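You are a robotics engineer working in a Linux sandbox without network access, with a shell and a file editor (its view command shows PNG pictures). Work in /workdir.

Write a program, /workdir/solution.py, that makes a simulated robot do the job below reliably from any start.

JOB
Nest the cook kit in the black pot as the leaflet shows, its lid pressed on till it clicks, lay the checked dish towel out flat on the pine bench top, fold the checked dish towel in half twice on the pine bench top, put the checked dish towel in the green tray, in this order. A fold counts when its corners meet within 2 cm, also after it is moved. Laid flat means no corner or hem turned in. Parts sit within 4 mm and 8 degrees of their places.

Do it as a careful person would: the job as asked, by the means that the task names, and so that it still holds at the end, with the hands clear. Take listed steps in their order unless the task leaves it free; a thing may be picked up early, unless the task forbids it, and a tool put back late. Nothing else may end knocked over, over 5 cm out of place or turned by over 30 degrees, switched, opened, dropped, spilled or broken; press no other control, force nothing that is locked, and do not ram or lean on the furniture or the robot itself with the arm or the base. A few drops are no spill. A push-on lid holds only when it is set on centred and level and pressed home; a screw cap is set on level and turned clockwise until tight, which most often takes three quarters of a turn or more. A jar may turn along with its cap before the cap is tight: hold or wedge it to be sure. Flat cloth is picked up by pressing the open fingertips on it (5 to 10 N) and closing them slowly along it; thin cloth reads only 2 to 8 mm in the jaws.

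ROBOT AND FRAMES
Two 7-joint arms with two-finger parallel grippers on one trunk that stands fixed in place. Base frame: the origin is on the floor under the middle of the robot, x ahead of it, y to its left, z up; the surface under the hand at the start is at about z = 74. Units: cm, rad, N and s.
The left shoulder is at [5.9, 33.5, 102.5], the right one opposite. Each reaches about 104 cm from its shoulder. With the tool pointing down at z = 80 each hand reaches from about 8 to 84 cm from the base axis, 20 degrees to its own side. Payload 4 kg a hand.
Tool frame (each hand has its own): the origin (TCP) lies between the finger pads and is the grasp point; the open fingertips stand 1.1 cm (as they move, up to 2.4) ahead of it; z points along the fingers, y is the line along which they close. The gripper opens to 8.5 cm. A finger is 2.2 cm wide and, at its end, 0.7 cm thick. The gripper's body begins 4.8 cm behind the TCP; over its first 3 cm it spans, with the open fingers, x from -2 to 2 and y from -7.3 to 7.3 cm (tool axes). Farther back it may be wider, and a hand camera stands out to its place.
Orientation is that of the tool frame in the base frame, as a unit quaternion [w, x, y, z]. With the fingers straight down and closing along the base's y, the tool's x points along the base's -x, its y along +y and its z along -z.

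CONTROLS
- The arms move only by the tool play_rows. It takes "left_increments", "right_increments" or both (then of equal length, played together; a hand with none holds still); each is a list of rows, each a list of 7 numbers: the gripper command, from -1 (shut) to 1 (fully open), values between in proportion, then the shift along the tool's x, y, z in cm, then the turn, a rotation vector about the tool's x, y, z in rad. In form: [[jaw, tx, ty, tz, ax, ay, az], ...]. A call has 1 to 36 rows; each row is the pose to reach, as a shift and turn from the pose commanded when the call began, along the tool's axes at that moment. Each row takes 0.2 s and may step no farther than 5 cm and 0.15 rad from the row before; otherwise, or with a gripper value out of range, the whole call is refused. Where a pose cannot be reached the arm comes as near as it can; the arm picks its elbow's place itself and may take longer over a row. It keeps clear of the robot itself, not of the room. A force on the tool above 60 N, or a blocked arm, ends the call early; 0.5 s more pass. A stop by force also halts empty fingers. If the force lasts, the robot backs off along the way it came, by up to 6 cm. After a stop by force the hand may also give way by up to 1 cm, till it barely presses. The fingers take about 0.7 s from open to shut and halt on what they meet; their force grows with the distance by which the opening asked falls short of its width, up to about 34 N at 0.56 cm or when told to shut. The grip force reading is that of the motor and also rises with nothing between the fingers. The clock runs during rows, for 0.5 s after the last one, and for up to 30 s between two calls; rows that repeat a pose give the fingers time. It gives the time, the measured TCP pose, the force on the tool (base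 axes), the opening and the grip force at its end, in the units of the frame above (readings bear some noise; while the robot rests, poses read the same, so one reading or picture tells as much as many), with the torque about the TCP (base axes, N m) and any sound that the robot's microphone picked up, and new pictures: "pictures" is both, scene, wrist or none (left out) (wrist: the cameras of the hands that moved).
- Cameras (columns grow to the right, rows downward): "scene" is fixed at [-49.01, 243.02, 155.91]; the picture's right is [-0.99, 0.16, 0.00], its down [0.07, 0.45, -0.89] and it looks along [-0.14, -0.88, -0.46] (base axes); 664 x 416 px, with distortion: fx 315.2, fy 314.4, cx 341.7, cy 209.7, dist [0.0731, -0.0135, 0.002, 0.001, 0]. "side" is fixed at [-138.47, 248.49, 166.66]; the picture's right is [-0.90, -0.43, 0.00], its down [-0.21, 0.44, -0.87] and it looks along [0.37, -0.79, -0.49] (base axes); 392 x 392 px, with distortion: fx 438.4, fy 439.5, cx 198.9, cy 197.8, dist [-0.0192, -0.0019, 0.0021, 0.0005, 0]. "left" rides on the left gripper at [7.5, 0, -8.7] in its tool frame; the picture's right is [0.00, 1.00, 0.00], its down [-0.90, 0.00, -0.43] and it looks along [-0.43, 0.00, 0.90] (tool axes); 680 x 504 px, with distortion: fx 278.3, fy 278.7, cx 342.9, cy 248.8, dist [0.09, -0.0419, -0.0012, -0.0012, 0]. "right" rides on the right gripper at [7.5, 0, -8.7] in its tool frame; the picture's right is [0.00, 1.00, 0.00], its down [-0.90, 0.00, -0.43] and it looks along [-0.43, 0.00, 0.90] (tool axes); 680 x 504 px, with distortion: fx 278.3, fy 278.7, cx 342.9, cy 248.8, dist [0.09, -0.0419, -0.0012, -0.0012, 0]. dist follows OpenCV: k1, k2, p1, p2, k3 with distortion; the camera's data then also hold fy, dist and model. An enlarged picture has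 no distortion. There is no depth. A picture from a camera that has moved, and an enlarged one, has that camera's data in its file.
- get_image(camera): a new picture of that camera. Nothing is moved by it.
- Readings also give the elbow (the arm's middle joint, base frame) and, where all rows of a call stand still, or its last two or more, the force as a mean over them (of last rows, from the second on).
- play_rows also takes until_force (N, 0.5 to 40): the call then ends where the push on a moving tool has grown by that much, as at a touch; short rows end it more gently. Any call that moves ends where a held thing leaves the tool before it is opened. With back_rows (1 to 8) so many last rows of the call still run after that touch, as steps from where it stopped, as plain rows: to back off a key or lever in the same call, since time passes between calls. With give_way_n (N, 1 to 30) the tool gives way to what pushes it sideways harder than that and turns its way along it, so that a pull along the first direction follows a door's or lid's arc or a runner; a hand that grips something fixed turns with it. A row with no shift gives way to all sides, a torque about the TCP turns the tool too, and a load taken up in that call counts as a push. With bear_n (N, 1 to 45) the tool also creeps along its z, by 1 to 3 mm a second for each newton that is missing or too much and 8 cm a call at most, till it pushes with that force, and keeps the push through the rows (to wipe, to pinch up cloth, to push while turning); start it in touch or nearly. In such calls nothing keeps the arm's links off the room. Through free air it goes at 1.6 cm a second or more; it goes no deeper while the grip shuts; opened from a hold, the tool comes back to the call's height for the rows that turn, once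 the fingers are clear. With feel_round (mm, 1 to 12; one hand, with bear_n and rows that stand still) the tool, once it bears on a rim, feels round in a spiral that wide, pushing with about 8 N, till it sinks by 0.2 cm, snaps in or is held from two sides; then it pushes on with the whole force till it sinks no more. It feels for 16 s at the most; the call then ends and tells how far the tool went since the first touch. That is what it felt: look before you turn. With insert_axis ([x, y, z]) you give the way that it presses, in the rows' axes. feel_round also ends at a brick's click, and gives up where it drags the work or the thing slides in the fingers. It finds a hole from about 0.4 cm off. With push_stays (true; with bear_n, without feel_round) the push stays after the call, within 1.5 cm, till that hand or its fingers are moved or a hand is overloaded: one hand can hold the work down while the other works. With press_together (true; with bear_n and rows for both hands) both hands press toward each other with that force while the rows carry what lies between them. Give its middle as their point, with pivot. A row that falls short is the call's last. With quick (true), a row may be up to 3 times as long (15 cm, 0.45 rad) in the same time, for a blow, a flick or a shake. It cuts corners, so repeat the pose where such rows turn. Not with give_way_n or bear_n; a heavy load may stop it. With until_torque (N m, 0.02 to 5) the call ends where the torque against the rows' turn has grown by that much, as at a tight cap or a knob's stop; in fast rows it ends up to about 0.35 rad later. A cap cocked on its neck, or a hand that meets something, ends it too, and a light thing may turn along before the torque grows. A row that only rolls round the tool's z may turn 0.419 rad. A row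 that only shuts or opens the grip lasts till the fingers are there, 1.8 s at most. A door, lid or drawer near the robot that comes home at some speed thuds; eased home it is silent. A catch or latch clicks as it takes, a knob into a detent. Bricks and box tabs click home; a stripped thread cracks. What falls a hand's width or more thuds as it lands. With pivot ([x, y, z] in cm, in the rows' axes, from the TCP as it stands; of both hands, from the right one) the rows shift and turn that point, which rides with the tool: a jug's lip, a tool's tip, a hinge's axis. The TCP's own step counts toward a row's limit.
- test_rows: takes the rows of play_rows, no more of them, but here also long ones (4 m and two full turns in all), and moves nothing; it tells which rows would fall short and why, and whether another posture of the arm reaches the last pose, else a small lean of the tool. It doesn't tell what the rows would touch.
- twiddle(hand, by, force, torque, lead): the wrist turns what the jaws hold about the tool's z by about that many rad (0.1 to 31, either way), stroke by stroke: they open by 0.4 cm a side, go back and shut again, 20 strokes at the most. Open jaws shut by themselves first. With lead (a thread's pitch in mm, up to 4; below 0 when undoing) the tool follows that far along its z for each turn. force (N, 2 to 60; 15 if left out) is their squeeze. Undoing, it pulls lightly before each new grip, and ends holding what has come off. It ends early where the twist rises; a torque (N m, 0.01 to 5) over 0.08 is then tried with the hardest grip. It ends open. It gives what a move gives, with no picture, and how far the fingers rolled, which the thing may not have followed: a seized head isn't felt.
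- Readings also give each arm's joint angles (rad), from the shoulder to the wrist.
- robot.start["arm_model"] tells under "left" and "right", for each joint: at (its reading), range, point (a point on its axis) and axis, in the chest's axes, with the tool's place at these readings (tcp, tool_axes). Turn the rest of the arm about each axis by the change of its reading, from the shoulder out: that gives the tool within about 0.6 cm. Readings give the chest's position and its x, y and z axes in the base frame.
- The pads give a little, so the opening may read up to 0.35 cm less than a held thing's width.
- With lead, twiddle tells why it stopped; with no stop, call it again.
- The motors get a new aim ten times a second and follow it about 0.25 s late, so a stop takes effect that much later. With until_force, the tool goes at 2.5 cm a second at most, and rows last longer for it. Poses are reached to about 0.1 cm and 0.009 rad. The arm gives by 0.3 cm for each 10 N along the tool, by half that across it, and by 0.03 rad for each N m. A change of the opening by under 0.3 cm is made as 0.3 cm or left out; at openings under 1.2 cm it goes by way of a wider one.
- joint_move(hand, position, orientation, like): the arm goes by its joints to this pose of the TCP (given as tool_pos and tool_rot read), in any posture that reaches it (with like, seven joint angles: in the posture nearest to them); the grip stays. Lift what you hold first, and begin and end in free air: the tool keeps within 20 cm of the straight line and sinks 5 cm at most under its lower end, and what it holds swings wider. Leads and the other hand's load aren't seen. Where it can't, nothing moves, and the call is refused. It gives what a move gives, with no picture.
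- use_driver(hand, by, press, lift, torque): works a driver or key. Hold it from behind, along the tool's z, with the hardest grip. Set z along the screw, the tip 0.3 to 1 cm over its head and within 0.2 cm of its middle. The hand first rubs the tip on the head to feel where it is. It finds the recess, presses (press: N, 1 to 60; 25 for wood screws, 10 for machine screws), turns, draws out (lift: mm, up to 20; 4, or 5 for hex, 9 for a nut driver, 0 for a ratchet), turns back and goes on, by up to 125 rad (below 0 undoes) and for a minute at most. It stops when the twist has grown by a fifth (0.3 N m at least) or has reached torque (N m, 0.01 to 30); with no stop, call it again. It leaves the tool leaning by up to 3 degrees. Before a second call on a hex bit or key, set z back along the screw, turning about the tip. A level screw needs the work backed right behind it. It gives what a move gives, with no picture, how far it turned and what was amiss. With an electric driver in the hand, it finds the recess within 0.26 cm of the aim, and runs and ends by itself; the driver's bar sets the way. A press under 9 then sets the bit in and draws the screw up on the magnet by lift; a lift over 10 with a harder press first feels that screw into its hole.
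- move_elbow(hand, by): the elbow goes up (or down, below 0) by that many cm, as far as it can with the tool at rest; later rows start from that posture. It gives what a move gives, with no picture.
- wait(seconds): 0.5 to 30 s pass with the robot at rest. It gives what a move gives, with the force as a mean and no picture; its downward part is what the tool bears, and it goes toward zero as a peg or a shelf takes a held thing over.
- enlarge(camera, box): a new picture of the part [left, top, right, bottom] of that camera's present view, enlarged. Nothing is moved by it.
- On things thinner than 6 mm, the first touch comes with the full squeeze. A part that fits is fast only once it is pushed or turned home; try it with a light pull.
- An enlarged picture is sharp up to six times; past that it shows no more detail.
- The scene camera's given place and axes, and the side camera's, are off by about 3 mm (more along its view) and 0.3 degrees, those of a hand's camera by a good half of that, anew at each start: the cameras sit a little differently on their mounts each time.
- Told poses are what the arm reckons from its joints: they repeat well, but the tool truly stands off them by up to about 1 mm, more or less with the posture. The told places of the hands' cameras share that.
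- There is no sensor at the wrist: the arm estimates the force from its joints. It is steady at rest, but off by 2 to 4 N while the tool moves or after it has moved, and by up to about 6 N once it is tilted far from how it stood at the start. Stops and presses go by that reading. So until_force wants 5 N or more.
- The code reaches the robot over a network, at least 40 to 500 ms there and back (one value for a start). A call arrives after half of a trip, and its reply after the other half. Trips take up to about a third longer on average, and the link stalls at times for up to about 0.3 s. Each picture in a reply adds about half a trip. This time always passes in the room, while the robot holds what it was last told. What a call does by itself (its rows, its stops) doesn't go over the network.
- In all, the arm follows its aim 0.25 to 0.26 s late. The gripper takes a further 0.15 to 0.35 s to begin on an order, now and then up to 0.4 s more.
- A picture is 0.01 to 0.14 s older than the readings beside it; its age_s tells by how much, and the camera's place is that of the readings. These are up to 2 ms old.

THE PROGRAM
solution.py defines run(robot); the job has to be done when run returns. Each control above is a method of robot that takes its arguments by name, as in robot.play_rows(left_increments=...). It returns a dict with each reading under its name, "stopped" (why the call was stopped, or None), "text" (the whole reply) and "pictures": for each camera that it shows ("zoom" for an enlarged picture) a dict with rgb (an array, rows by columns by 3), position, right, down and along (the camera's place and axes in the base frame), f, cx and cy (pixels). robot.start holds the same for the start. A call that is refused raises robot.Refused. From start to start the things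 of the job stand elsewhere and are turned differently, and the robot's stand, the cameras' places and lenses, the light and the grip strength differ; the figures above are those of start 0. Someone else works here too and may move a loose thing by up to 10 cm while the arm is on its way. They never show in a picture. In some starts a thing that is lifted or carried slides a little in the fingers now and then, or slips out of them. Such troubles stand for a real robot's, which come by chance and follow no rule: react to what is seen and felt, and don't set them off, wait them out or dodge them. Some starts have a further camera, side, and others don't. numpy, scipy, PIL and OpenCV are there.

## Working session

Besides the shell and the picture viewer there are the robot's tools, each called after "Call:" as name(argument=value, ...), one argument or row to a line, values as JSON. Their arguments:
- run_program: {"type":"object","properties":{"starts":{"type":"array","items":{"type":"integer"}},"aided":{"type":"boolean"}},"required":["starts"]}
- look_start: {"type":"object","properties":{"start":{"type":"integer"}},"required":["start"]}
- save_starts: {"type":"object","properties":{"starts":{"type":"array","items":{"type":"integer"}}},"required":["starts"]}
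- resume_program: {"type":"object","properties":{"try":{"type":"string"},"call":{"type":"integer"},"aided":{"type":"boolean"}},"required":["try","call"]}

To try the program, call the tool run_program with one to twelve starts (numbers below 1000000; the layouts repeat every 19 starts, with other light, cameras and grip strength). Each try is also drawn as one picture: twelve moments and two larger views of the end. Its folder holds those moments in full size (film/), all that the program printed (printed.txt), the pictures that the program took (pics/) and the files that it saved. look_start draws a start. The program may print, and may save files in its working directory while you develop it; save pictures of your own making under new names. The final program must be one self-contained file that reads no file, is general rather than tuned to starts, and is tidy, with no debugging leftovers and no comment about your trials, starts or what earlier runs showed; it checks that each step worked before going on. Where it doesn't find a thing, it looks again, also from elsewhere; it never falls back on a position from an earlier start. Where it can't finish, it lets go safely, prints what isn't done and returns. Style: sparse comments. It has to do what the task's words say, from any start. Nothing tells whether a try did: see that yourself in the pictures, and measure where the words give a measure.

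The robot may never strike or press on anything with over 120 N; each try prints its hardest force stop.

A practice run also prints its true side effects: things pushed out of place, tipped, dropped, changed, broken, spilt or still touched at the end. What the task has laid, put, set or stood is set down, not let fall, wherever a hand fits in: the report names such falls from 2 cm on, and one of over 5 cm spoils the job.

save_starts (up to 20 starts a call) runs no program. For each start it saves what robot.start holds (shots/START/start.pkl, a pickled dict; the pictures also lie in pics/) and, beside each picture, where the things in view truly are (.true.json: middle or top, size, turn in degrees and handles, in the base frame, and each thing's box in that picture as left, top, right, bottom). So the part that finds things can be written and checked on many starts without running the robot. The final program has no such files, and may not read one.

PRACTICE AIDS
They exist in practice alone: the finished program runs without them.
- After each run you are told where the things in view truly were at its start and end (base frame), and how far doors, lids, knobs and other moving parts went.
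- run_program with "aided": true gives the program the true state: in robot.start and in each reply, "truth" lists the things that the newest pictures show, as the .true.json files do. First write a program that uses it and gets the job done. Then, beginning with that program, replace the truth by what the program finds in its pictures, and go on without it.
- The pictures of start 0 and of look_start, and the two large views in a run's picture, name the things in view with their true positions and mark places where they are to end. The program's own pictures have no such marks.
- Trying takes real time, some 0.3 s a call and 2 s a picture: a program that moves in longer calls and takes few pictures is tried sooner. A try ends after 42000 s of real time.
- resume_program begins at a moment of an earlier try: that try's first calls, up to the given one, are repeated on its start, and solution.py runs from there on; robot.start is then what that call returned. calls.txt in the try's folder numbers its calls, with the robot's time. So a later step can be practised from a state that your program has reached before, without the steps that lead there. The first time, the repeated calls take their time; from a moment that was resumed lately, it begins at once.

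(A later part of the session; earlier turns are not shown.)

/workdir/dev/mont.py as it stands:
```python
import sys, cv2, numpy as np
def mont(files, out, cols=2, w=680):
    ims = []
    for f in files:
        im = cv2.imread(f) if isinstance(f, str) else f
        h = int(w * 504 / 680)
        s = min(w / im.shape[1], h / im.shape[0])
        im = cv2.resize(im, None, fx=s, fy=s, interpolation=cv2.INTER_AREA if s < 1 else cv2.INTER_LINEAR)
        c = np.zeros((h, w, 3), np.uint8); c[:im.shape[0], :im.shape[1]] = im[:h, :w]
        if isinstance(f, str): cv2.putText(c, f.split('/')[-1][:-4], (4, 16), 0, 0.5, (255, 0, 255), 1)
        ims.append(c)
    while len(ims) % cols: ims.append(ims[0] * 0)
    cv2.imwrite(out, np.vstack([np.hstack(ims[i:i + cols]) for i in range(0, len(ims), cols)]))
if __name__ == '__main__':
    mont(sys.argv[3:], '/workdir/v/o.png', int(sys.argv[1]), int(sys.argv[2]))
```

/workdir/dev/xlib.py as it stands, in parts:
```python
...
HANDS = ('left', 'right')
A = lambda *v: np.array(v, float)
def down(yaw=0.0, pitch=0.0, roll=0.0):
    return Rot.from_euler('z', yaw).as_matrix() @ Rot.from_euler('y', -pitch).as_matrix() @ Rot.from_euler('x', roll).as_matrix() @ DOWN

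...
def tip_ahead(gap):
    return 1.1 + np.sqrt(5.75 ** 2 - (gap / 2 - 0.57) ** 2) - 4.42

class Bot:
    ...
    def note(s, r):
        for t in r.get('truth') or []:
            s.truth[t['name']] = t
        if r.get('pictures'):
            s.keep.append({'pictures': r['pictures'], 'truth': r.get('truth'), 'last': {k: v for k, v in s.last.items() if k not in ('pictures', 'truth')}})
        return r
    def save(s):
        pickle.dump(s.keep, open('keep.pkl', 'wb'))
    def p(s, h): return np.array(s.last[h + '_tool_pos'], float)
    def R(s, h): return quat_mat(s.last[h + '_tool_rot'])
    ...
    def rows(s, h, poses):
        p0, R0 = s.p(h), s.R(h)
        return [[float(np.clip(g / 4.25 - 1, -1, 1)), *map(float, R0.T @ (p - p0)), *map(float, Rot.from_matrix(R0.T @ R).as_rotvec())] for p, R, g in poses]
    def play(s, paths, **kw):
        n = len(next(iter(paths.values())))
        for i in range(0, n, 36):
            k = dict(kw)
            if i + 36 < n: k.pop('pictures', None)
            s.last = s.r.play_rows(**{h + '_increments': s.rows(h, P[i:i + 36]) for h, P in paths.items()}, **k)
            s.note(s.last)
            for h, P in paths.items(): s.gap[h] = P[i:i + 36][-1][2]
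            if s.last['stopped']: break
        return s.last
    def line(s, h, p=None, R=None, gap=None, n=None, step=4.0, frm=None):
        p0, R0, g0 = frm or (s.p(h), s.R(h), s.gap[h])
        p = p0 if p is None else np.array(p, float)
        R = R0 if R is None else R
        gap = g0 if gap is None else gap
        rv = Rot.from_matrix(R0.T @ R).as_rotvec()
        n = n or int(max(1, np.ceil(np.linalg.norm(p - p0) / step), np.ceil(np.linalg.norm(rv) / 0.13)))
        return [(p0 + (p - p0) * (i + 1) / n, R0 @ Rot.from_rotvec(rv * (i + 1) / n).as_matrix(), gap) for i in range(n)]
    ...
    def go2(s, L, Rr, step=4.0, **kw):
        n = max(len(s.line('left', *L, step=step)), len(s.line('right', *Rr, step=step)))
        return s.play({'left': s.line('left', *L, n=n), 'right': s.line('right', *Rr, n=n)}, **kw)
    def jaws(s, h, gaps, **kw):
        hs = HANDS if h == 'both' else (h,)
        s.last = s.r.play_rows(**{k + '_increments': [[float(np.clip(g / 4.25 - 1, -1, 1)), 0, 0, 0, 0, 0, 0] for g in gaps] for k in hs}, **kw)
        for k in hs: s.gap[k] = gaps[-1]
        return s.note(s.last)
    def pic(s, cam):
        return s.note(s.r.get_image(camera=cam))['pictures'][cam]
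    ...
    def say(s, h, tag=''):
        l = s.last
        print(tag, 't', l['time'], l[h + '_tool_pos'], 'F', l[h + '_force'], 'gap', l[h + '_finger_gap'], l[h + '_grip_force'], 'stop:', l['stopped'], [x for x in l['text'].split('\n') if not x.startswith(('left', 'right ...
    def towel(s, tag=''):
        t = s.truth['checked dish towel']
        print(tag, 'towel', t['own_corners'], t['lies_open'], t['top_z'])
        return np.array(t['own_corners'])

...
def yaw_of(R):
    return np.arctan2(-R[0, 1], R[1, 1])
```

View /workdir/v/o.png

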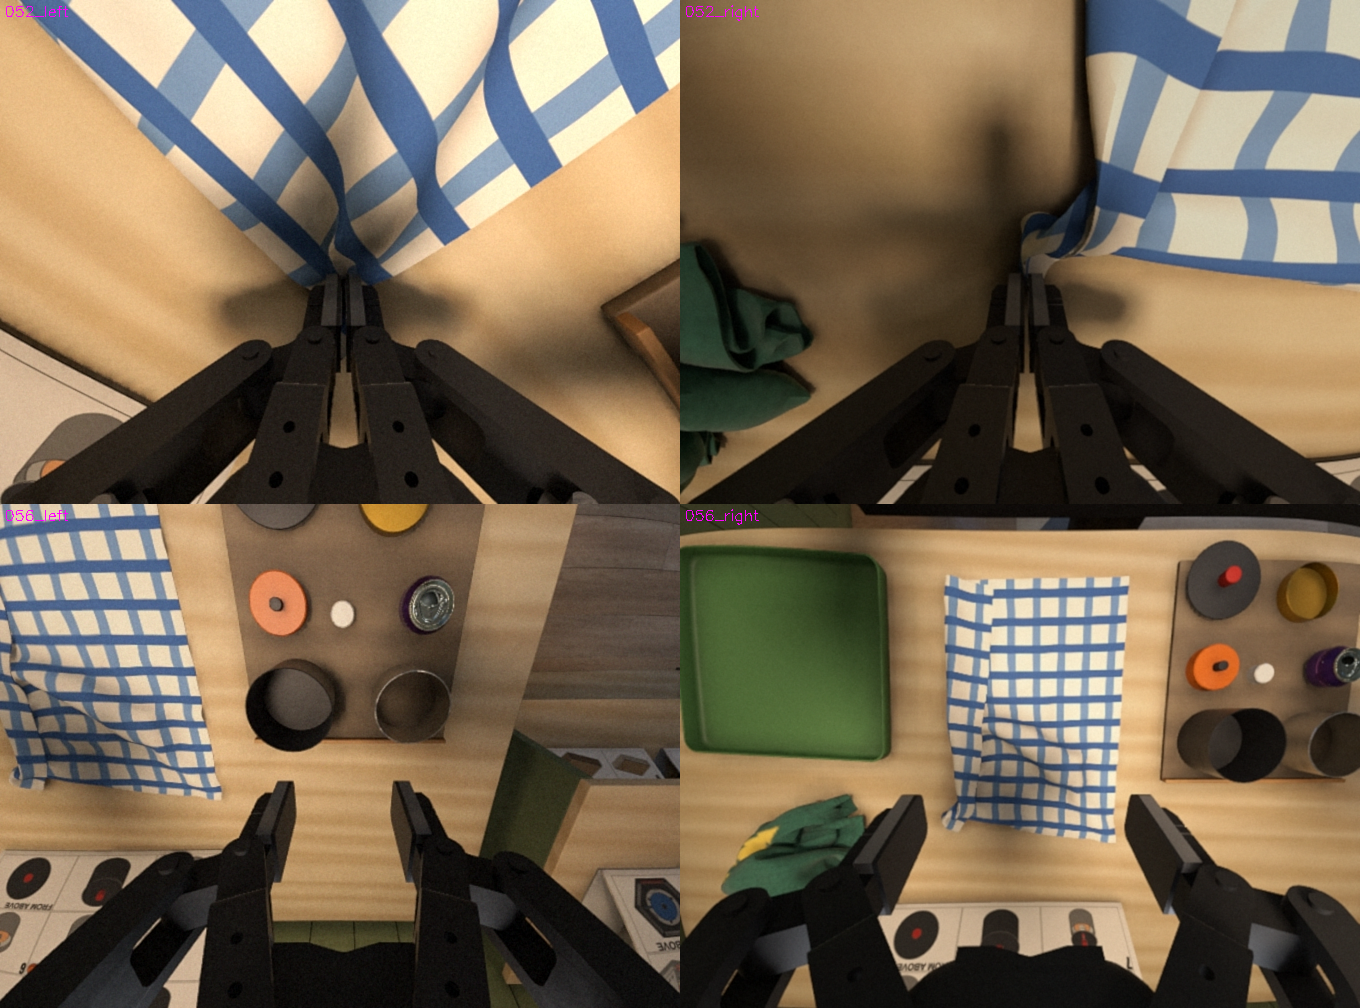

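```bash
cd /workdir; cat >> dev/xlib.py <<'EOF'

def tilt(R, u, a):
    """Lean the fingers by a toward the horizontal direction u."""
    return Rot.from_rotvec(a * np.cross([0, 0, -1.0], [u[0], u[1], 0])).as_matrix() @ R

def chain(b, h, keys, ns):
    cur = (b.p(h), b.R(h), b.gap[h]); out = []
    for k, n in zip(keys, ns):
        out += b.line(h, *k, n=n, frm=cur); cur = out[-1]
    return out

def pinch2(b, xys, yaws, g0=4.5, Rs=None, **kw):
    Rs = Rs or [down(y) for y in yaws]
    P = [A(xy[0], xy[1], 74 + tip_ahead(g0)) for xy in xys]
    b.go2(*[(p + A(0, 0, 8), R, g0) for p, R in zip(P, Rs)])
    b.go2(*[(p + A(0, 0, 0.3), R, g0) for p, R in zip(P, Rs)], step=3)
    b.jaws('both', [g0] * 8, bear_n=7); b.say('left'); b.say('right')
    b.jaws('both', list(np.linspace(g0, 0, 8)) + [0] * 2, bear_n=7, **kw); b.say('left'); b.say('right')
EOF
cat dev/xlib.py > solution.py; cat >> solution.py <<'EOF'

def run(robot):
    b = Bot(robot)
    C = b.towel()
    yl, yr = 2.36, 0.78
    pl = C[2][:2] + A(2.3, -2.3); pr = C[1][:2] + A(-2.3, -2.3)
    b.go2((A(32, 0, 95), down(yl), 4.5), (A(64, -10, 95), down(yr), 4.5))
    pinch2(b, (pl, pr), (yl, yr), pictures='wrist')
    u = A(0, -1)
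    xl, xr = pl[0], pr[0] + 0.3
    b.go2((A(xl, -10, 100), tilt(down(yl), u, 0.5)), (A(xr, -10, 100), tilt(down(yr), u, 0.3)))
    b.go2((A(xl, -38, 108), tilt(down(yl), u, 0.9)), (A(xr, -38, 108), tilt(down(yr), u, 0.5)), step=2.5); b.say('left'); b.say('right')
    b.last = robot.wait(seconds=1.0); b.pic('left'); b.towel('hang')
    b.go2((A(xl, -38, 105), tilt(down(yl), u, 0.9)), (A(xr, -38, 105), tilt(down(yr), u, 0.5)), step=2.5)
    b.go2((A(xl, -11, 79), down(yl)), (A(xr, -11, 79), down(yr)), step=2)
    b.go2((A(xl, -8, 76.9), down(yl)), (A(xr, -8, 76.9), down(yr)), step=1.5)
    b.jaws('both', [0] * 5, bear_n=4)
    b.jaws('both', list(np.linspace(1.3, 4.5, 5)), bear_n=4); b.say('left'); b.say('right')
    b.go2((b.p('left') + A(0, 0, 10),), (b.p('right') + A(0, 0, 10),), pictures='wrist')
    b.go2((A(45, 15, 105), down(0)), (A(52, -21, 108), down(0, -0.3), 8.5), pictures='wrist'); b.towel('free')
    b.save()
EOF
```

```text
(no output)
```

Call:
resume_program(
  try="007_start0",
  call=37,
  aided=true,
)

```text
start 0: the program ran to its end; ended at 123 s after 16 calls; force stops 0; side effects: none; picture: runs/008_start0/film.png
truly, at the start (base frame, cm): windscreen ring middle [52.5, 23.5, 77.7], turned -90.0 degrees; brass dish middle [31.0, 20.2, 75.9], turned 76.0 degrees; purple can stove middle [41.5, 24.5, 77.2], turned -90.0 degrees; orange flame cover middle [41.3, 7.5, 76.7], turned -90.0 degrees; white fuel measure middle [42.2, 14.9, 75.7], turned 149.0 degrees; billy lid middle [29.2, 8.0, 76.3], turned -14.0 degrees; checked dish towel middle [44.8, -21.9, 76.7], its own corners [[47.0, -34.4, 74.1], [41.2, -24.8, 74.1], [51.6, -10.4, 74.1], [45.3, -27.0, 80.6]], 15% lying open; pine bench top top [61.5, -20.5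, 74.0], turned 90.0 degrees; camp tray top [40.0, -56.0, 74.4], turned -93.0 degrees; black billy pot middle [52.3, 8.8, 78.8], turned -90.0 degrees; cook kit board middle [42.5, 16.0, 75.0], turned -90.0 degrees; cook kit leaflet middle [90.4, -24.8, 87.3], turned -90.0 degrees
truly, at the end (base frame, cm): windscreen ring middle [52.5, 23.5, 77.7], turned -90.0 degrees; brass dish middle [31.0, 20.2, 75.9], turned 76.0 degrees; purple can stove middle [41.5, 24.5, 77.2], turned -90.0 degrees; orange flame cover middle [41.3, 7.5, 76.7], turned -90.0 degrees; white fuel measure middle [42.2, 14.9, 75.7], turned 149.0 degrees; billy lid middle [29.2, 8.1, 76.3], turned -14.0 degrees; checked dish towel middle [49.0, -19.9, 74.6], its own corners [[67.9, -30.5, 74.1], [69.8, -5.5, 75.0], [27.5, -5.7, 74.5], [29.0, -23.1, 74.4]], 68% lying open; pine bench top top [61.5, -20.5, 74.0], turned 90.0 degrees; camp tray top [40.0, -56.0, 74.4], turned -93.0 degrees; black billy pot middle [52.3, 8.8, 78.8], turned -90.0 degrees; cook kit board middle [42.5, 16.0, 75.0], turned -90.0 degrees
 towel [[65.9, -32.4, 74.1], [69.7, -5.1, 74.9], [27.7, -4.9, 74.1], [29.0, -25.3, 74.4]] 0.73 77.4
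 t 99.4 [30.04, -7.24, 76.29] F [0.7, 1.3, 6.6] gap 4.52 0.3 stop: None []
 t 99.4 [67.46, -7.37, 76.32] F [-4.6, -2.3, 6.8] gap 4.55 1.3 stop: None []
 t 104.4 [30.25, -7.25, 76.53] F [3.7, 0.7, 5.8] gap 0.23 34.1 stop: None []
 t 104.4 [67.34, -7.25, 76.57] F [-5.1, -1.6, 7.4] gap 0.23 33.2 stop: None []
 t 106.7 [30.2, -9.9, 85.59] F [4.6, 1.4, 1.4] gap 0.23 33.7 stop: None []
 t 106.7 [67.32, -9.74, 84.38] F [-5.3, -2.8, -0.2] gap 0.23 33.8 stop: None []
hang towel [[67.7, -30.4, 74.1], [68.6, -8.3, 84.1], [28.1, -7.9, 84.6], [29.1, -23.0, 74.4]] 0.58 85.0
 t 115.6 [29.57, -7.99, 76.35] F [0.7, -0.3, 2.6] gap 4.52 0.1 stop: None []
 t 115.6 [68.11, -8.2, 76.36] F [-0.9, -2.5, 1.2] gap 4.48 0.1 stop: None []
free towel [[67.9, -30.5, 74.1], [69.8, -5.5, 75.0], [27.5, -5.7, 74.5], [29.0, -23.1, 74.4]] 0.68 77.0
```

```bash
cd /workdir; R=$(ls -d runs/* | tail -1); python3 dev/mont.py 3 500 $(ls $R/pics/*.png | tail -7); tail -1 $R/calls.txt
```

```text
53 122.8 s play_rows
```

View /workdir/v/o.png

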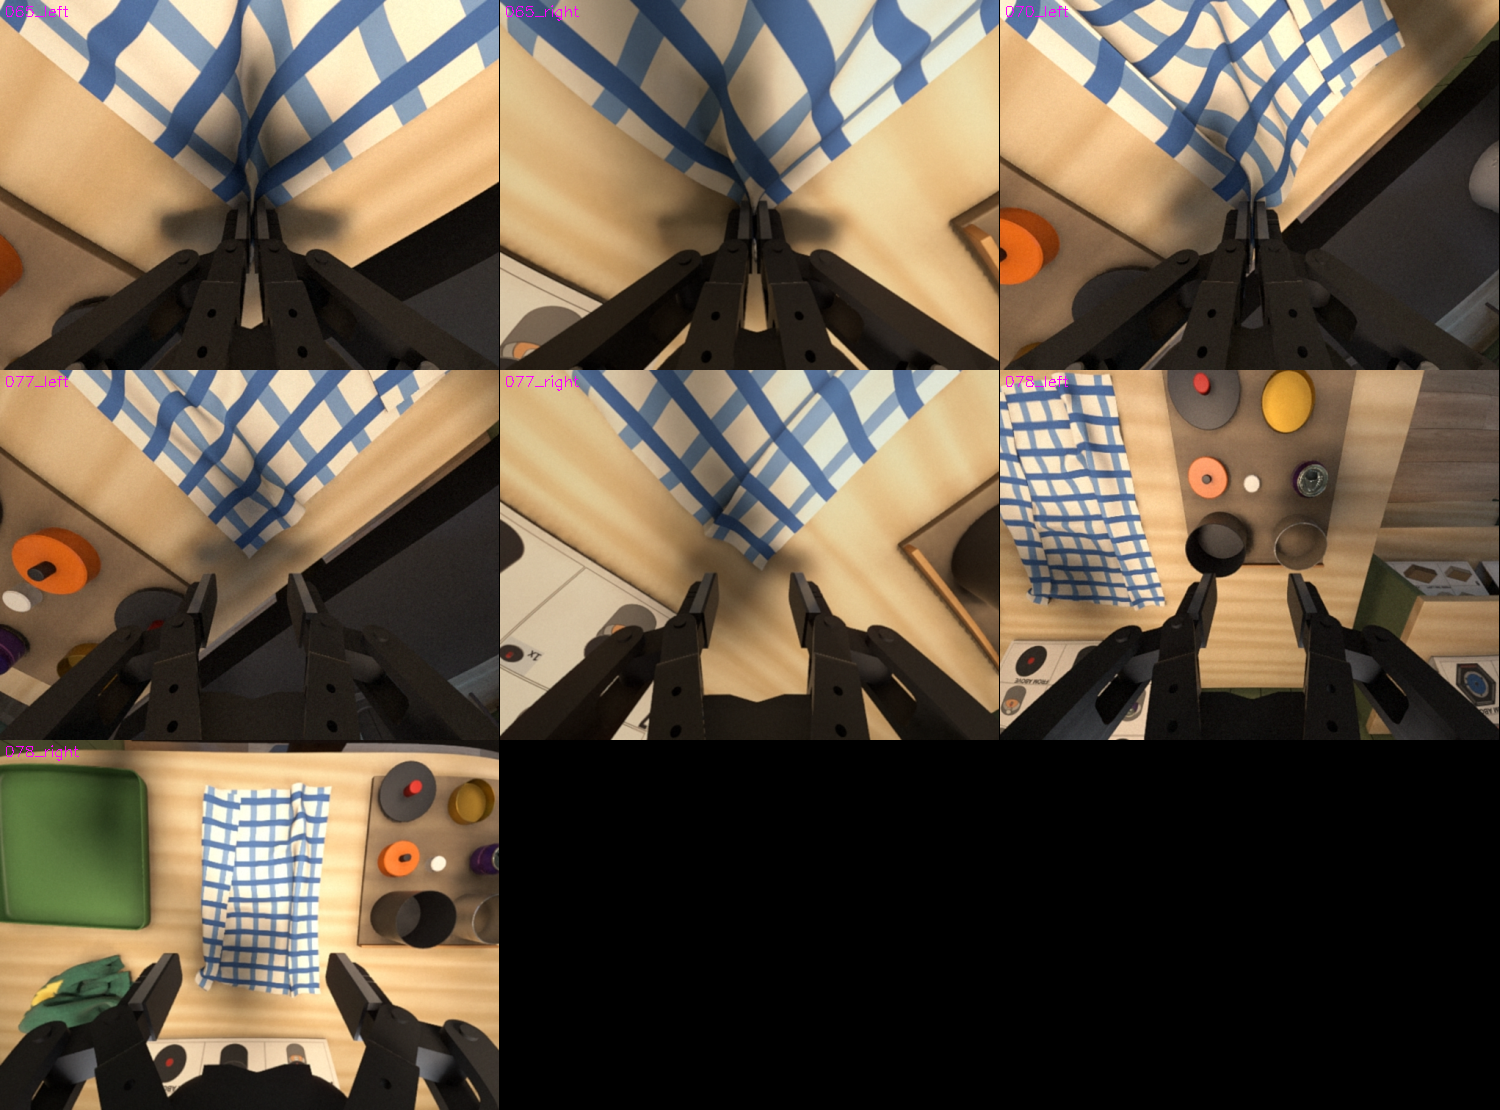

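```bash
cd /workdir; sed -n 38,53p runs/008_start0/calls.txt; python3 -c "
import pickle
k=pickle.load(open('runs/008_start0/keep.pkl','rb'))
print(k[2]['last']['text'])"
cat dev/xlib.py > solution.py; cat >> solution.py <<'EOF'

def run(robot):
    b = Bot(robot)
    yl, yr = 2.36, 0.78
    u = A(0, -1)
    print(b.last['text'])
    L = b.line('left', A(30, -10, 100), tilt(down(yl), u, 0.5), n=7); R = b.line('right', A(67.6, -10, 100), tilt(down(yr), u, 0.3), n=7)
    print(robot.test_rows(left_increments=b.rows('left', L), right_increments=b.rows('right', R)))
    b.play({'left': L, 'right': R})
    print(b.last['text'])
EOF
```

```text
38 93.8 s play_rows
39 95.9 s play_rows
40 97.3 s play_rows
41 99.4 s play_rows
42 104.4 s play_rows
43 105.9 s play_rows
44 106.7 s play_rows
45 108.2 s wait
46 108.3 s get_image
47 109.2 s play_rows
48 110.7 s play_rows
49 112.0 s play_rows
50 113.6 s play_rows
51 115.6 s play_rows
52 117.5 s play_rows
53 122.8 s play_rows
time: 108.2
left_tool_pos: [30.18, -9.95, 85.63]
left_tool_rot: [0.097, 0.919, -0.379, 0.042]
left_force: [5.8, 1.3, 1.3]
left_mean force: [5.91, 1.39, 1.12]
left_moment: [-0.05, 0.28, 0.05]
left_finger_gap: 0.23
left_grip_force: 33.9
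left_joint angles: [0.548, 0.649, -0.658, 1.81, 0.475, 0.648, -0.642]
left_elbow: [27.8, 20.49, 136.18]
right_tool_pos: [67.31, -9.76, 84.37]
right_tool_rot: [-0.024, -0.374, 0.926, -0.048]
right_force: [-5.0, -3.3, 0.0]
right_mean force: [-5.08, -3.3, 0.06]
right_moment: [0.28, 0.2, -0.18]
right_finger_gap: 0.23
right_grip_force: 34.1
right_joint angles: [0.11, 1.449, -1.738, 0.744, 1.677, 1.861, 3.065]
right_elbow: [47.6, -29.69, 108.19]
chest position: [0.01, -0.0, 102.47]
chest axes: [[1.0, 0.0, 0.0], [0.0, 1.0, 0.0], [0.0, 0.0, 1.0]]
```

Call:
resume_program(
  try="008_start0",
  call=42,
)

```text
start 0: the program ran to its end; ended at 106 s after 2 calls; force stops 0; side effects: camp towel is still touched; picture: runs/009_start0/film.png
truly, at the start (base frame, cm): windscreen ring middle [52.5, 23.5, 77.7], turned -90.0 degrees; brass dish middle [31.0, 20.2, 75.9], turned 76.0 degrees; purple can stove middle [41.5, 24.5, 77.2], turned -90.0 degrees; orange flame cover middle [41.3, 7.5, 76.7], turned -90.0 degrees; white fuel measure middle [42.2, 14.9, 75.7], turned 149.0 degrees; billy lid middle [29.2, 8.0, 76.3], turned -14.0 degrees; checked dish towel middle [44.8, -21.9, 76.7], its own corners [[47.0, -34.4, 74.1], [41.2, -24.8, 74.1], [51.6, -10.4, 74.1], [45.3, -27.0, 80.6]], 15% lying open; pine bench top top [61.5, -20.5, 74.0], turned 90.0 degrees; camp tray top [40.0, -56.0, 74.4], turned -93.0 degrees; black billy pot middle [52.3, 8.8, 78.8], turned -90.0 degrees; cook kit board middle [42.5, 16.0, 75.0], turned -90.0 degrees; cook kit leaflet middle [90.4, -24.8, 87.3], turned -90.0 degrees
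truly, at the end (base frame, cm): windscreen ring middle [52.5, 23.5, 77.7], turned -90.0 degrees; brass dish middle [31.0, 20.2, 75.9], turned 76.0 degrees; purple can stove middle [41.5, 24.5, 77.2], turned -90.0 degrees; orange flame cover middle [41.3, 7.5, 76.7], turned -90.0 degrees; white fuel measure middle [42.2, 14.9, 75.7], turned 149.0 degrees; billy lid middle [29.2, 8.1, 76.3], turned -14.0 degrees; checked dish towel middle [48.8, -19.6, 77.0], its own corners [[67.9, -30.0, 74.1], [68.6, -6.8, 83.2], [28.1, -6.3, 85.3], [29.0, -21.8, 74.7]], 60% lying open; pine bench top top [61.5, -20.5, 74.0], turned 90.0 degrees; camp tray top [40.0, -56.0, 74.4], turned -93.0 degrees; black billy pot middle [52.3, 8.8, 78.8], turned -90.0 degrees; cook kit leaflet middle [90.4, -24.8, 87.3], turned -90.0 degrees; cook kit board middle [42.5, 16.0, 75.0], turned -90.0 degrees; three-armed rotor middle [61.7, -3.0, 42.8], turned -90.0 degrees
time: 104.4
left_tool_pos: [30.25, -7.26, 76.55]
left_tool_rot: [-0.001, 0.926, -0.379, 0.003]
left_force: [3.7, 0.7, 5.8]
left_mean force: [1.68, 0.66, 7.14]
left_moment: [-0.13, 0.0, 0.02]
left_finger_gap: 0.23
left_grip_force: 33.5
left_joint angles: [0.712, 0.826, -0.497, 1.761, 0.583, 0.702, -0.752]
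left_elbow: [29.7, 13.41, 131.19]
right_tool_pos: [67.34, -7.23, 76.57]
right_tool_rot: [0.002, -0.381, 0.925, 0.003]
right_force: [-5.1, -1.6, 7.4]
right_mean force: [-4.34, -2.14, 7.61]
right_moment: [-0.01, -0.08, -0.18]
right_finger_gap: 0.23
right_grip_force: 33.9
right_joint angles: [0.047, 1.492, -1.52, 0.855, 1.475, 1.58, 3.021]
right_elbow: [47.89, -32.1, 106.4]
left joints allow a turn about the tool's z of: [4.363, -3.665]
right joints allow a turn about the tool's z of: [6.109, 0.0]
chest position: [-0.01, -0.0, 102.47]
chest axes: [[1.0, 0.0, 0.0002], [0.0, 1.0, 0.0], [-0.0002, 0.0, 1.0]]
{'stopped': None, 'text': 'right hand would fall short: row 3, 4, 5, 6, 7 (row 3: joint 7 at its end (1 is at the shoulder); short by 2.7 cm and 0.035 rad; no clear posture reaches the last pose from here; it does with the tool turned by [0.192, -0.175, 0.052] rad about the base axes)', 'right hand would fall short': 'row 3, 4, 5, 6, 7 (row 3: joint 7 at its end (1 is at the shoulder); short by 2.7 cm and 0.035 rad; no clear posture reaches the last pose from here; it does with the tool turned by [0.192, -0.175, 0.052] rad about the base axes)', 'pictures': {}}
time: 106.0
left_tool_pos: [30.17, -8.32, 86.37]
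left_tool_rot: [0.099, 0.92, -0.376, 0.046]
left_force: [5.2, 0.0, 0.1]
left_moment: [0.08, 0.13, -0.03]
left_finger_gap: 0.23
left_grip_force: 33.8
left_joint angles: [0.506, 0.614, -0.677, 1.855, 0.468, 0.634, -0.632]
left_elbow: [27.29, 21.99, 137.1]
right_tool_pos: [67.25, -8.26, 83.46]
right_tool_rot: [-0.022, -0.376, 0.925, -0.042]
right_force: [-8.0, -1.3, -1.5]
right_moment: [-0.04, -0.02, -0.13]
right_finger_gap: 0.23
right_grip_force: 33.6
right_joint angles: [0.126, 1.424, -1.616, 0.726, 1.564, 1.787, 3.063]
right_elbow: [47.38, -29.0, 109.21]
right hand out of reach, approached as far as the arm can: row 3 (row 3: joint 7 at its end (1 is at the shoulder); short by 2.7 cm and 0.035 rad)
left joints allow a turn about the tool's z of: [4.363, -3.665]
right joints allow a turn about the tool's z of: [6.109, 0.0]
chest position: [0.01, -0.0, 102.47]
chest axes: [[1.0, 0.0, 0.0], [0.0, 1.0, 0.0], [0.0, 0.0, 1.0]]
```

```bash
cd /workdir; python3 - <<'EOF'
s=open('dev/xlib.py').read()
s=s.replace("""            s.note(s.last)
            for h, P in""","""            s.note(s.last)
            for x in s.last['text'].split('\\n'):
                if 'out of reach' in x or 'short' in x: print('!!', s.last['time'], x)
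            for h, P in""")
s+='''
def turn_to(b, goals, **kw):
    """Move with the yaw unwound the long way where needed: goals[h] = (p, yaw, gap)."""
    paths = {}
    ys = {}
    for h, (p, yaw, gap) in goals.items():
        y0 = yaw_of(b.R(h)); mid = 2.3 if h == 'left' else -2.3
        ys[h] = mid + (y0 - mid + np.pi) % (2 * np.pi) - np.pi
    n = max(max(int(abs(goals[h][1] - ys[h]) / 0.12) + 1, int(np.linalg.norm(goals[h][0] - b.p(h)) / 4) + 1, 4) for h in goals)
    for h, (p, yaw, gap) in goals.items():
        lean = Rot.from_matrix(b.R(h) @ down(ys[h]).T).as_rotvec()
        paths[h] = [(b.p(h) + (p - b.p(h)) * t, Rot.from_rotvec(lean * (1 - t)).as_matrix() @ down(ys[h] + (yaw - ys[h]) * t), gap) for t in np.arange(1, n + 1) / n]
    for i in range(0, n, 20):
        b.play({h: P[i:i + 20] for h, P in paths.items()}, **(kw if i + 20 >= n else {}))
'''
open('dev/xlib.py','w').write(s)
EOF
cat dev/xlib.py > solution.py; cat >> solution.py <<'EOF'

def run(robot):
    b = Bot(robot)
    C = b.towel()
    yl, yr = 2.36, -2.36
    pl = C[2][:2] + A(2.3, -2.3); pr = C[1][:2] + A(-2.3, -2.3)
    turn_to(b, {'left': (A(32, 0, 95), yl, 4.5), 'right': (A(62, -15, 95), yr, 4.5)})
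    pinch2(b, (pl, pr), (yl, yr))
    u = A(0, -1)
    xl, xr = pl[0], pr[0] + 0.3
    b.go2((A(xl, -10, 100), tilt(down(yl), u, 0.5)), (A(xr, -10, 100), tilt(down(yr), A(0.7, -0.7), 0.4)))
    b.go2((A(xl, -38, 108), tilt(down(yl), u, 0.9)), (A(xr, -38, 108), tilt(down(yr), A(0.7, -0.7), 0.6)), step=2.5); b.say('left'); b.say('right')
    b.last = robot.wait(seconds=1.0); b.pic('left'); b.towel('hang')
    b.go2((A(xl, -38, 105),), (A(xr, -38, 105),), step=2.5)
    b.go2((A(xl, -11, 79), down(yl)), (A(xr, -11, 79), down(yr)), step=2)
    b.go2((A(xl, -8, 76.9), down(yl)), (A(xr, -8, 76.9), down(yr)), step=1.5)
    b.jaws('both', [0] * 5, bear_n=4)
    b.jaws('both', list(np.linspace(1.3, 4.5, 5)), bear_n=4); b.say('left'); b.say('right')
    b.go2((b.p('left') + A(0, 0, 10),), (b.p('right') + A(0, 0, 10),))
    turn_to(b, {'left': (A(45, 15, 105), 1.57, 8.5), 'right': (A(48, -25, 108), -1.57, 8.5)}, pictures='wrist'); b.towel('free')
    b.save()
EOF
```

```text
(no output)
```

Call:
resume_program(
  try="007_start0",
  call=37,
  aided=true,
)

```text
start 0: the program ran to its end; ended at 131 s after 16 calls; force stops 0; side effects: none; picture: runs/010_start0/film.png
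truly, at the start (base frame, cm): windscreen ring middle [52.5, 23.5, 77.7], turned -90.0 degrees; brass dish middle [31.0, 20.2, 75.9], turned 76.0 degrees; purple can stove middle [41.5, 24.5, 77.2], turned -90.0 degrees; orange flame cover middle [41.3, 7.5, 76.7], turned -90.0 degrees; white fuel measure middle [42.2, 14.9, 75.7], turned 149.0 degrees; billy lid middle [29.2, 8.0, 76.3], turned -14.0 degrees; checked dish towel middle [44.8, -21.9, 76.7], its own corners [[47.0, -34.4, 74.1], [41.2, -24.8, 74.1], [51.6, -10.4, 74.1], [45.3, -27.0, 80.6]], 15% lying open; pine bench top top [61.5, -20.5, 74.0], turned 90.0 degrees; camp tray top [40.0, -56.0, 74.4], turned -93.0 degrees; black billy pot middle [52.3, 8.8, 78.8], turned -90.0 degrees; cook kit board middle [42.5, 16.0, 75.0], turned -90.0 degrees; cook kit leaflet middle [90.4, -24.8, 87.3], turned -90.0 degrees
truly, at the end (base frame, cm): windscreen ring middle [52.5, 23.5, 77.7], turned -90.0 degrees; brass dish middle [31.0, 20.2, 75.9], turned 76.0 degrees; purple can stove middle [41.5, 24.5, 77.2], turned -90.0 degrees; orange flame cover middle [41.3, 7.5, 76.7], turned -90.0 degrees; white fuel measure middle [42.2, 14.9, 75.7], turned 149.0 degrees; billy lid middle [29.2, 8.1, 76.3], turned -14.0 degrees; checked dish towel middle [49.4, -22.9, 74.3], its own corners [[71.5, -38.9, 74.3], [70.0, -5.6, 75.1], [28.5, -5.7, 74.8], [28.3, -40.4, 74.1]], 93% lying open; pine bench top top [61.5, -20.5, 74.0], turned 90.0 degrees; camp tray top [40.0, -56.0, 74.4], turned -93.0 degrees; black billy pot middle [52.3, 8.8, 78.8], turned -90.0 degrees; cook kit board middle [42.5, 16.0, 75.0], turned -90.0 degrees
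 towel [[65.9, -32.4, 74.1], [69.7, -5.1, 74.9], [27.7, -4.9, 74.1], [29.0, -25.3, 74.4]] 0.73 77.4
 t 101.0 [30.01, -7.26, 76.3] F [-1.1, 0.7, 7.6] gap 4.52 0.9 stop: None []
 t 101.0 [67.5, -7.28, 76.3] F [-3.3, -1.9, 6.6] gap 4.55 1.4 stop: None []
 t 108.8 [30.24, -7.27, 76.54] F [5.4, 2.0, 7.4] gap 0.4 3.8 stop: None []
 t 108.8 [67.39, -7.22, 76.56] F [-3.1, -1.6, 6.2] gap 0.23 33.5 stop: None []
 t 113.6 [30.33, -37.87, 108.16] F [5.9, 0.3, 1.2] gap 0.23 33.8 stop: None []
 t 113.6 [67.51, -38.06, 108.09] F [-9.1, -0.2, 0.5] gap 0.23 33.9 stop: None []
hang towel [[69.5, -42.6, 76.9], [70.0, -37.5, 108.1], [28.8, -37.7, 106.1], [27.6, -42.6, 77.8]] 0.12 108.1
 t 126.1 [29.69, -7.99, 76.34] F [0.8, -1.8, 2.0] gap 4.52 0.5 stop: None []
 t 126.1 [68.06, -8.05, 76.31] F [-2.3, -2.7, 3.3] gap 4.55 0.1 stop: None []
free towel [[71.5, -38.9, 74.3], [70.0, -5.6, 75.1], [28.5, -5.7, 74.8], [28.3, -40.4, 74.1]] 0.93 76.0
```

```bash
cd /workdir; R=$(ls -d runs/* | tail -1); python3 dev/mont.py 3 500 $(ls $R/pics/*.png | tail -3); tail -1 $R/calls.txt
```

```text
53 131.1 s play_rows
```

View /workdir/v/o.png

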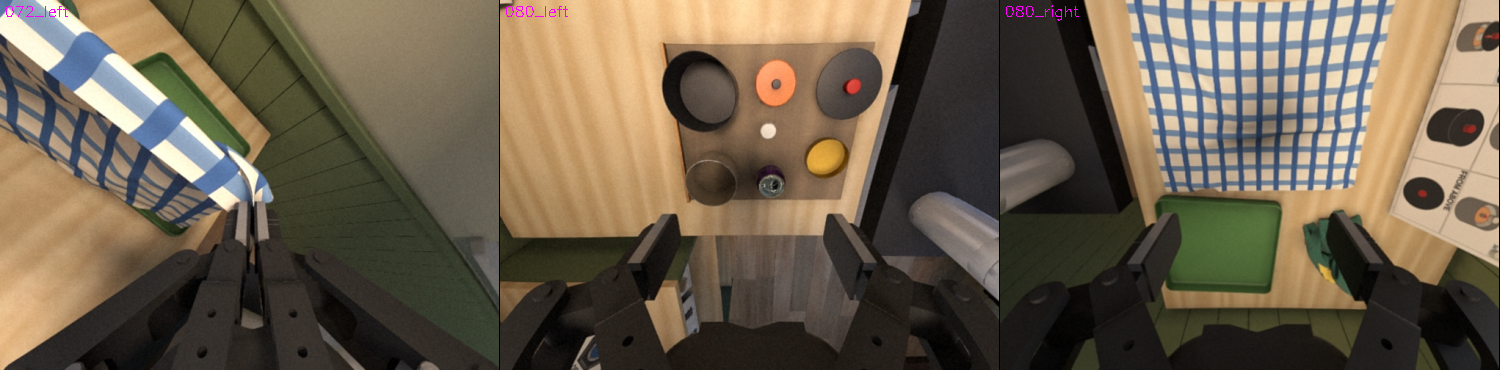

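```bash
cd /workdir; cat > dev/truth.py <<'EOF'
import json, glob, numpy as np
def truth(s):
    th = {}
    for f in glob.glob(f'/workdir/shots/{s}/pics/*.true.json'):
        for t in json.load(open(f))['things']: th[t['name']] = t
    return th
EOF
cd dev; python3 -c "
from truth import *
for s in range(19):
    T=truth(s); o=np.array(T['pine bench top']['top'][:2])-[61.5,-20.5]
    c=np.array(T['camp tray']['top'][:2])-o; a=np.radians(T['camp tray']['yaw']+90)
    R=np.array([[np.cos(a),-np.sin(a)],[np.sin(a),np.cos(a)]])
    n=c+R@[-14.5,14.5]; f=c+R@[14.5,14.5]
    print(s,o,'tray',c.round(1),round(np.degrees(a)),'near',n.round(1),'far',f.round(1),'lane',round(-0.5-max(n[1],f[1]),1), 'leaflet', (np.array(T['cook kit leaflet']['centre'][:2])-o, T['cook kit leaflet']['yaw']) if 'cook kit leaflet' in T else '')
"
```

```text
0 [0. 0.] tray [ 40. -56.] -3 near [ 26.3 -40.8] far [ 55.2 -42.3] lane 40.3 leaflet (array([ 90.4, -24.8]), -90.0)
1 [5. 5.] tray [ 42.2 -46.7] 13 near [ 24.8 -35.8] far [ 53.1 -29.3] lane 28.8 leaflet 
2 [10. 10.] tray [ 39.7 -58.4] 2 near [ 24.7 -44.4] far [ 53.7 -43.4] lane 42.9 leaflet 
3 [ 0. 15.] tray [ 41.5 -57.3] -8 near [ 29.2 -40.9] far [ 57.9 -45. ] lane 40.4 leaflet 
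4 [5. 0.] tray [ 43.4 -55.3] -1 near [ 29.2 -40.5] far [ 58.2 -41.1] lane 40.0 leaflet 
5 [0. 5.] tray [ 41.6 -53.5] 17 near [ 23.5 -43.9] far [ 51.2 -35.4] lane 34.9 leaflet (array([ 88.2, -25.6]), -81.0)
6 [0. 0.] tray [ 43.7 -54.5] 8 near [ 27.3 -42.2] far [ 56.  -38.1] lane 37.6 leaflet 
7 [5. 0.] tray [ 41.7 -57.7] -1 near [ 27.5 -42.9] far [ 56.5 -43.5] lane 42.4 leaflet 
8 [ 0. 15.] tray [ 41.8 -49.6] 1 near [ 27.  -35.4] far [ 56.  -34.8] lane 34.3 leaflet 
9 [0. 5.] tray [ 43.2 -55.5] -6 near [ 30.3 -39.6] far [ 59.1 -42.6] lane 39.1 leaflet 
10 [10.  0.] tray [ 42.7 -47.8] -10 near [ 30.9 -31. ] far [ 59.5 -36. ] lane 30.5 leaflet 
11 [0. 5.] tray [ 40.3 -49.9] 3 near [ 25.1 -36.2] far [ 54.  -34.7] lane 34.2 leaflet (array([ 88.2, -21.5]), -93.0)
12 [ 5. 10.] tray [ 40.4 -52.5] -4 near [ 26.9 -37. ] far [ 55.9 -39. ] lane 36.5 leaflet 
13 [0. 5.] tray [ 40.3 -51.8] -5 near [ 27.1 -36.1] far [ 56.  -38.6] lane 35.6 leaflet 
14 [0. 5.] tray [ 42.7 -48.9] -14 near [ 32.1 -31.3] far [ 60.3 -38.3] lane 30.8 leaflet (array([ 85.5, -20.3]), -90.0)
15 [0. 0.] tray [ 42.  -48.1] 10 near [ 25.2 -36.3] far [ 53.8 -31.3] lane 30.8 leaflet (array([ 90.2, -28.8]), -93.0)
16 [0. 5.] tray [ 43.  -48.5] 10 near [ 26.2 -36.7] far [ 54.8 -31.7] lane 31.2 leaflet 
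17 [ 5. 10.] tray [ 39.6 -50.5] -1 near [ 25.4 -35.7] far [ 54.4 -36.3] lane 35.2 leaflet 
18 [ 0. 10.] tray [ 42.2 -55.6] 5 near [ 26.5 -42.4] far [ 55.4 -39.9] lane 39.4 leaflet 
```

View /workdir/runs/010_start0/film.png

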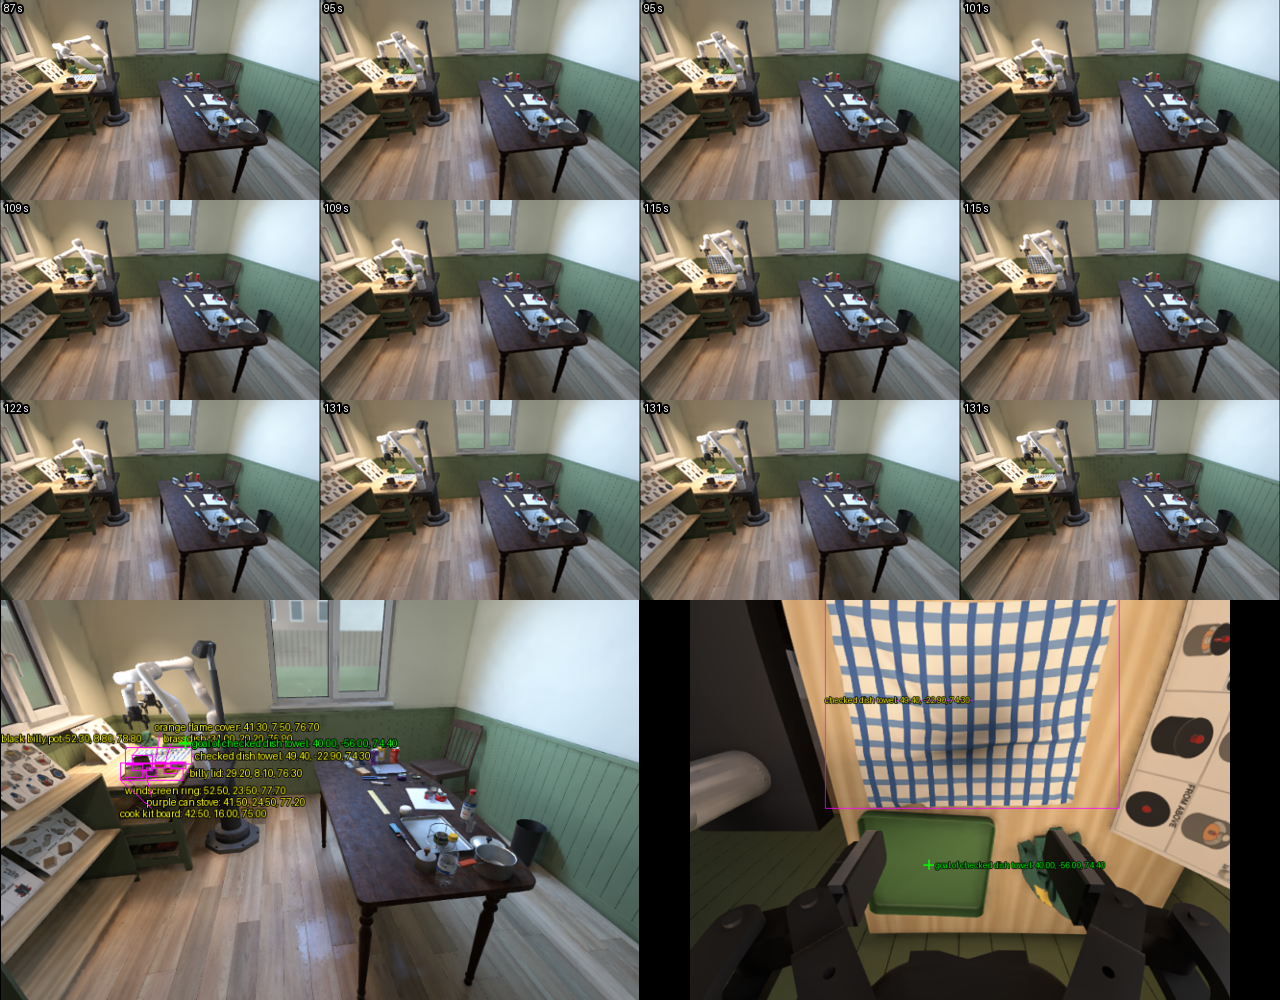

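```bash
cd /workdir; cat >> dev/xlib.py <<'EOF'

def squeeze(b, hs, g0, g1, shift, bear, n=7, hold=2, **kw):
    """Close or open under a push; shift[h] is the hand's travel over the stroke."""
    paths = {}
    for h in hs:
        p, R = b.p(h), b.R(h)
        ts = list(np.arange(1, n + 1) / n) + [1] * hold
        paths[h] = [(p + shift[h] * t, R, g0 + (g1 - g0) * t) for t in ts]
    b.play(paths, **({'bear_n': bear} if bear else {}), **kw)

def land(b, goals, g0):
    """goals[h] = (xy, R): open fingertips onto the bench."""
    P = {h: A(xy[0], xy[1], 74.05) - R[:, 2] * tip_ahead(g0) + A(0, 0, 1.1 * abs(R[2, 0])) for h, (xy, R) in goals.items()}
    for dz, step in ((6, 4), (0.25, 3)):
        n = max(len(b.line(h, P[h] + A(0, 0, dz), goals[h][1], step=step)) for h in goals)
        b.play({h: b.line(h, P[h] + A(0, 0, dz), goals[h][1], g0, n=n) for h in goals})
    b.jaws('both' if len(goals) == 2 else list(goals)[0], [g0] * 6, bear_n=7)
EOF
cat dev/xlib.py > solution.py; cat >> solution.py <<'EOF'

def run(robot):
    b = Bot(robot)
    b.pic('right')
    C = b.towel()
    g0 = 4.0
    pl = C[1][:2] + A(-1.2, -2.7); pr = C[0][:2] + A(-1.2, 2.7)
    turn_to(b, {'left': (A(62, -5, 88), 0, g0), 'right': (A(62, -36, 88), 0, g0)})
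    land(b, {'left': (pl, down(0, 0.15)), 'right': (pr, down(0, 0.15))}, g0)
    squeeze(b, HANDS, g0, 0, {'left': A(0, -2, 0), 'right': A(0, 2, 0)}, 7, pictures='wrist'); b.say('left'); b.say('right')
    tl = A(*(C[2][:2] + A(-1.0, -4.7)), 77.2); tr = A(*(C[3][:2] + A(-1.0, 4.7)), 77.2)
    sl, sr = b.p('left'), b.p('right')
    ts = np.arange(1, 25) / 24
    arc = lambda s, e, t: s + (e - s) * (1 - np.cos(np.pi * t)) / 2 + A(0, 0, 12 * np.sin(np.pi * t))
    b.play({'left': [(arc(sl, tl, t), down(0, 0.15 * (1 - t)), 0) for t in ts], 'right': [(arc(sr, tr, t), down(0, 0.15 * (1 - t)), 0) for t in ts]}, pictures='wrist')
    b.say('left'); b.say('right'); b.towel('over')
    squeeze(b, HANDS, 0.8, g0 + 1, {'left': A(0, 2, 0), 'right': A(0, -2, 0)}, 0, n=4, hold=1, pictures='wrist'); b.towel('open')
    b.go2((b.p('left') + A(0, 0, 10),), (b.p('right') + A(2, 0, 10),), pictures='wrist'); b.towel('free')
    b.save()
EOF
```

```text
(no output)
```

Call:
resume_program(
  try="010_start0",
  call=53,
  aided=true,
)

```text
start 0: the program ran to its end; ended at 152 s after 9 calls; force stops 0; side effects: none; picture: runs/011_start0/film.png
truly, at the start (base frame, cm): windscreen ring middle [52.5, 23.5, 77.7], turned -90.0 degrees; brass dish middle [31.0, 20.2, 75.9], turned 76.0 degrees; purple can stove middle [41.5, 24.5, 77.2], turned -90.0 degrees; orange flame cover middle [41.3, 7.5, 76.7], turned -90.0 degrees; white fuel measure middle [42.2, 14.9, 75.7], turned 149.0 degrees; billy lid middle [29.2, 8.0, 76.3], turned -14.0 degrees; checked dish towel middle [44.8, -21.9, 76.7], its own corners [[47.0, -34.4, 74.1], [41.2, -24.8, 74.1], [51.6, -10.4, 74.1], [45.3, -27.0, 80.6]], 15% lying open; pine bench top top [61.5, -20.5, 74.0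], turned 90.0 degrees; camp tray top [40.0, -56.0, 74.4], turned -93.0 degrees; black billy pot middle [52.3, 8.8, 78.8], turned -90.0 degrees; cook kit board middle [42.5, 16.0, 75.0], turned -90.0 degrees; cook kit leaflet middle [90.4, -24.8, 87.3], turned -90.0 degrees
truly, at the end (base frame, cm): windscreen ring middle [52.5, 23.5, 77.7], turned -90.0 degrees; brass dish middle [31.0, 20.2, 75.9], turned 76.0 degrees; purple can stove middle [41.5, 24.5, 77.2], turned -90.0 degrees; orange flame cover middle [41.3, 7.5, 76.7], turned -90.0 degrees; white fuel measure middle [42.2, 14.9, 75.7], turned 149.0 degrees; billy lid middle [29.2, 8.1, 76.3], turned -14.0 degrees; checked dish towel middle [34.8, -22.9, 74.4], its own corners [[29.3, -38.4, 74.4], [30.6, -7.8, 75.3], [27.9, -5.6, 74.3], [28.4, -40.7, 74.1]], 45% lying open; camp tray top [40.0, -56.0, 74.4], turned -93.0 degrees; green tray middle [40.0, -56.0, 75.5], turned -93.0 degrees; black billy pot middle [52.3, 8.8, 78.8], turned -90.0 degrees; cook kit board middle [42.5, 16.0, 75.0], turned -90.0 degrees
 towel [[71.5, -38.9, 74.3], [70.0, -5.6, 75.1], [28.5, -5.7, 74.8], [28.3, -40.4, 74.1]] 0.93 76.0
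 t 143.1 [68.67, -10.27, 76.65] F [0.2, 2.4, 7.0] gap 0.32 4.1 stop: None []
 t 143.1 [70.21, -34.39, 76.65] F [-1.2, -2.8, 6.6] gap 0.29 12.4 stop: None []
!! 149.2 right hand out of reach, approached as far as the arm can: row 22 (row 22: joint 4 at its end (1 is at the shoulder); short by 0.5 cm and 0.0 rad)
 t 149.2 [28.06, -10.44, 79.94] F [-0.2, 1.0, 0.8] gap 0.23 33.7 stop: None []
 t 149.2 [28.15, -35.83, 80.24] F [-1.5, -1.5, 1.0] gap 0.23 12.5 stop: None []
over towel [[29.0, -36.4, 76.5], [29.5, -9.5, 76.0], [27.8, -5.7, 75.2], [28.4, -40.7, 74.1]] 0.45 79.4
open towel [[29.3, -38.4, 74.4], [30.6, -7.8, 75.3], [27.9, -5.6, 74.3], [28.4, -40.7, 74.1]] 0.45 76.7
free towel [[29.3, -38.4, 74.4], [30.6, -7.8, 75.3], [27.9, -5.6, 74.3], [28.4, -40.7, 74.1]] 0.45 76.7
```

```bash
cd /workdir; R=$(ls -d runs/* | tail -1); python3 dev/mont.py 4 420 $(ls $R/pics/*.png | tail -8); tail -12 $R/calls.txt
```

```text
51 126.1 s play_rows
52 128.0 s play_rows
53 131.1 s play_rows
54 131.3 s get_image
55 135.5 s play_rows
56 137.4 s play_rows
57 138.4 s play_rows
58 140.2 s play_rows
59 143.1 s play_rows
60 149.2 s play_rows
61 150.8 s play_rows
62 152.3 s play_rows
```

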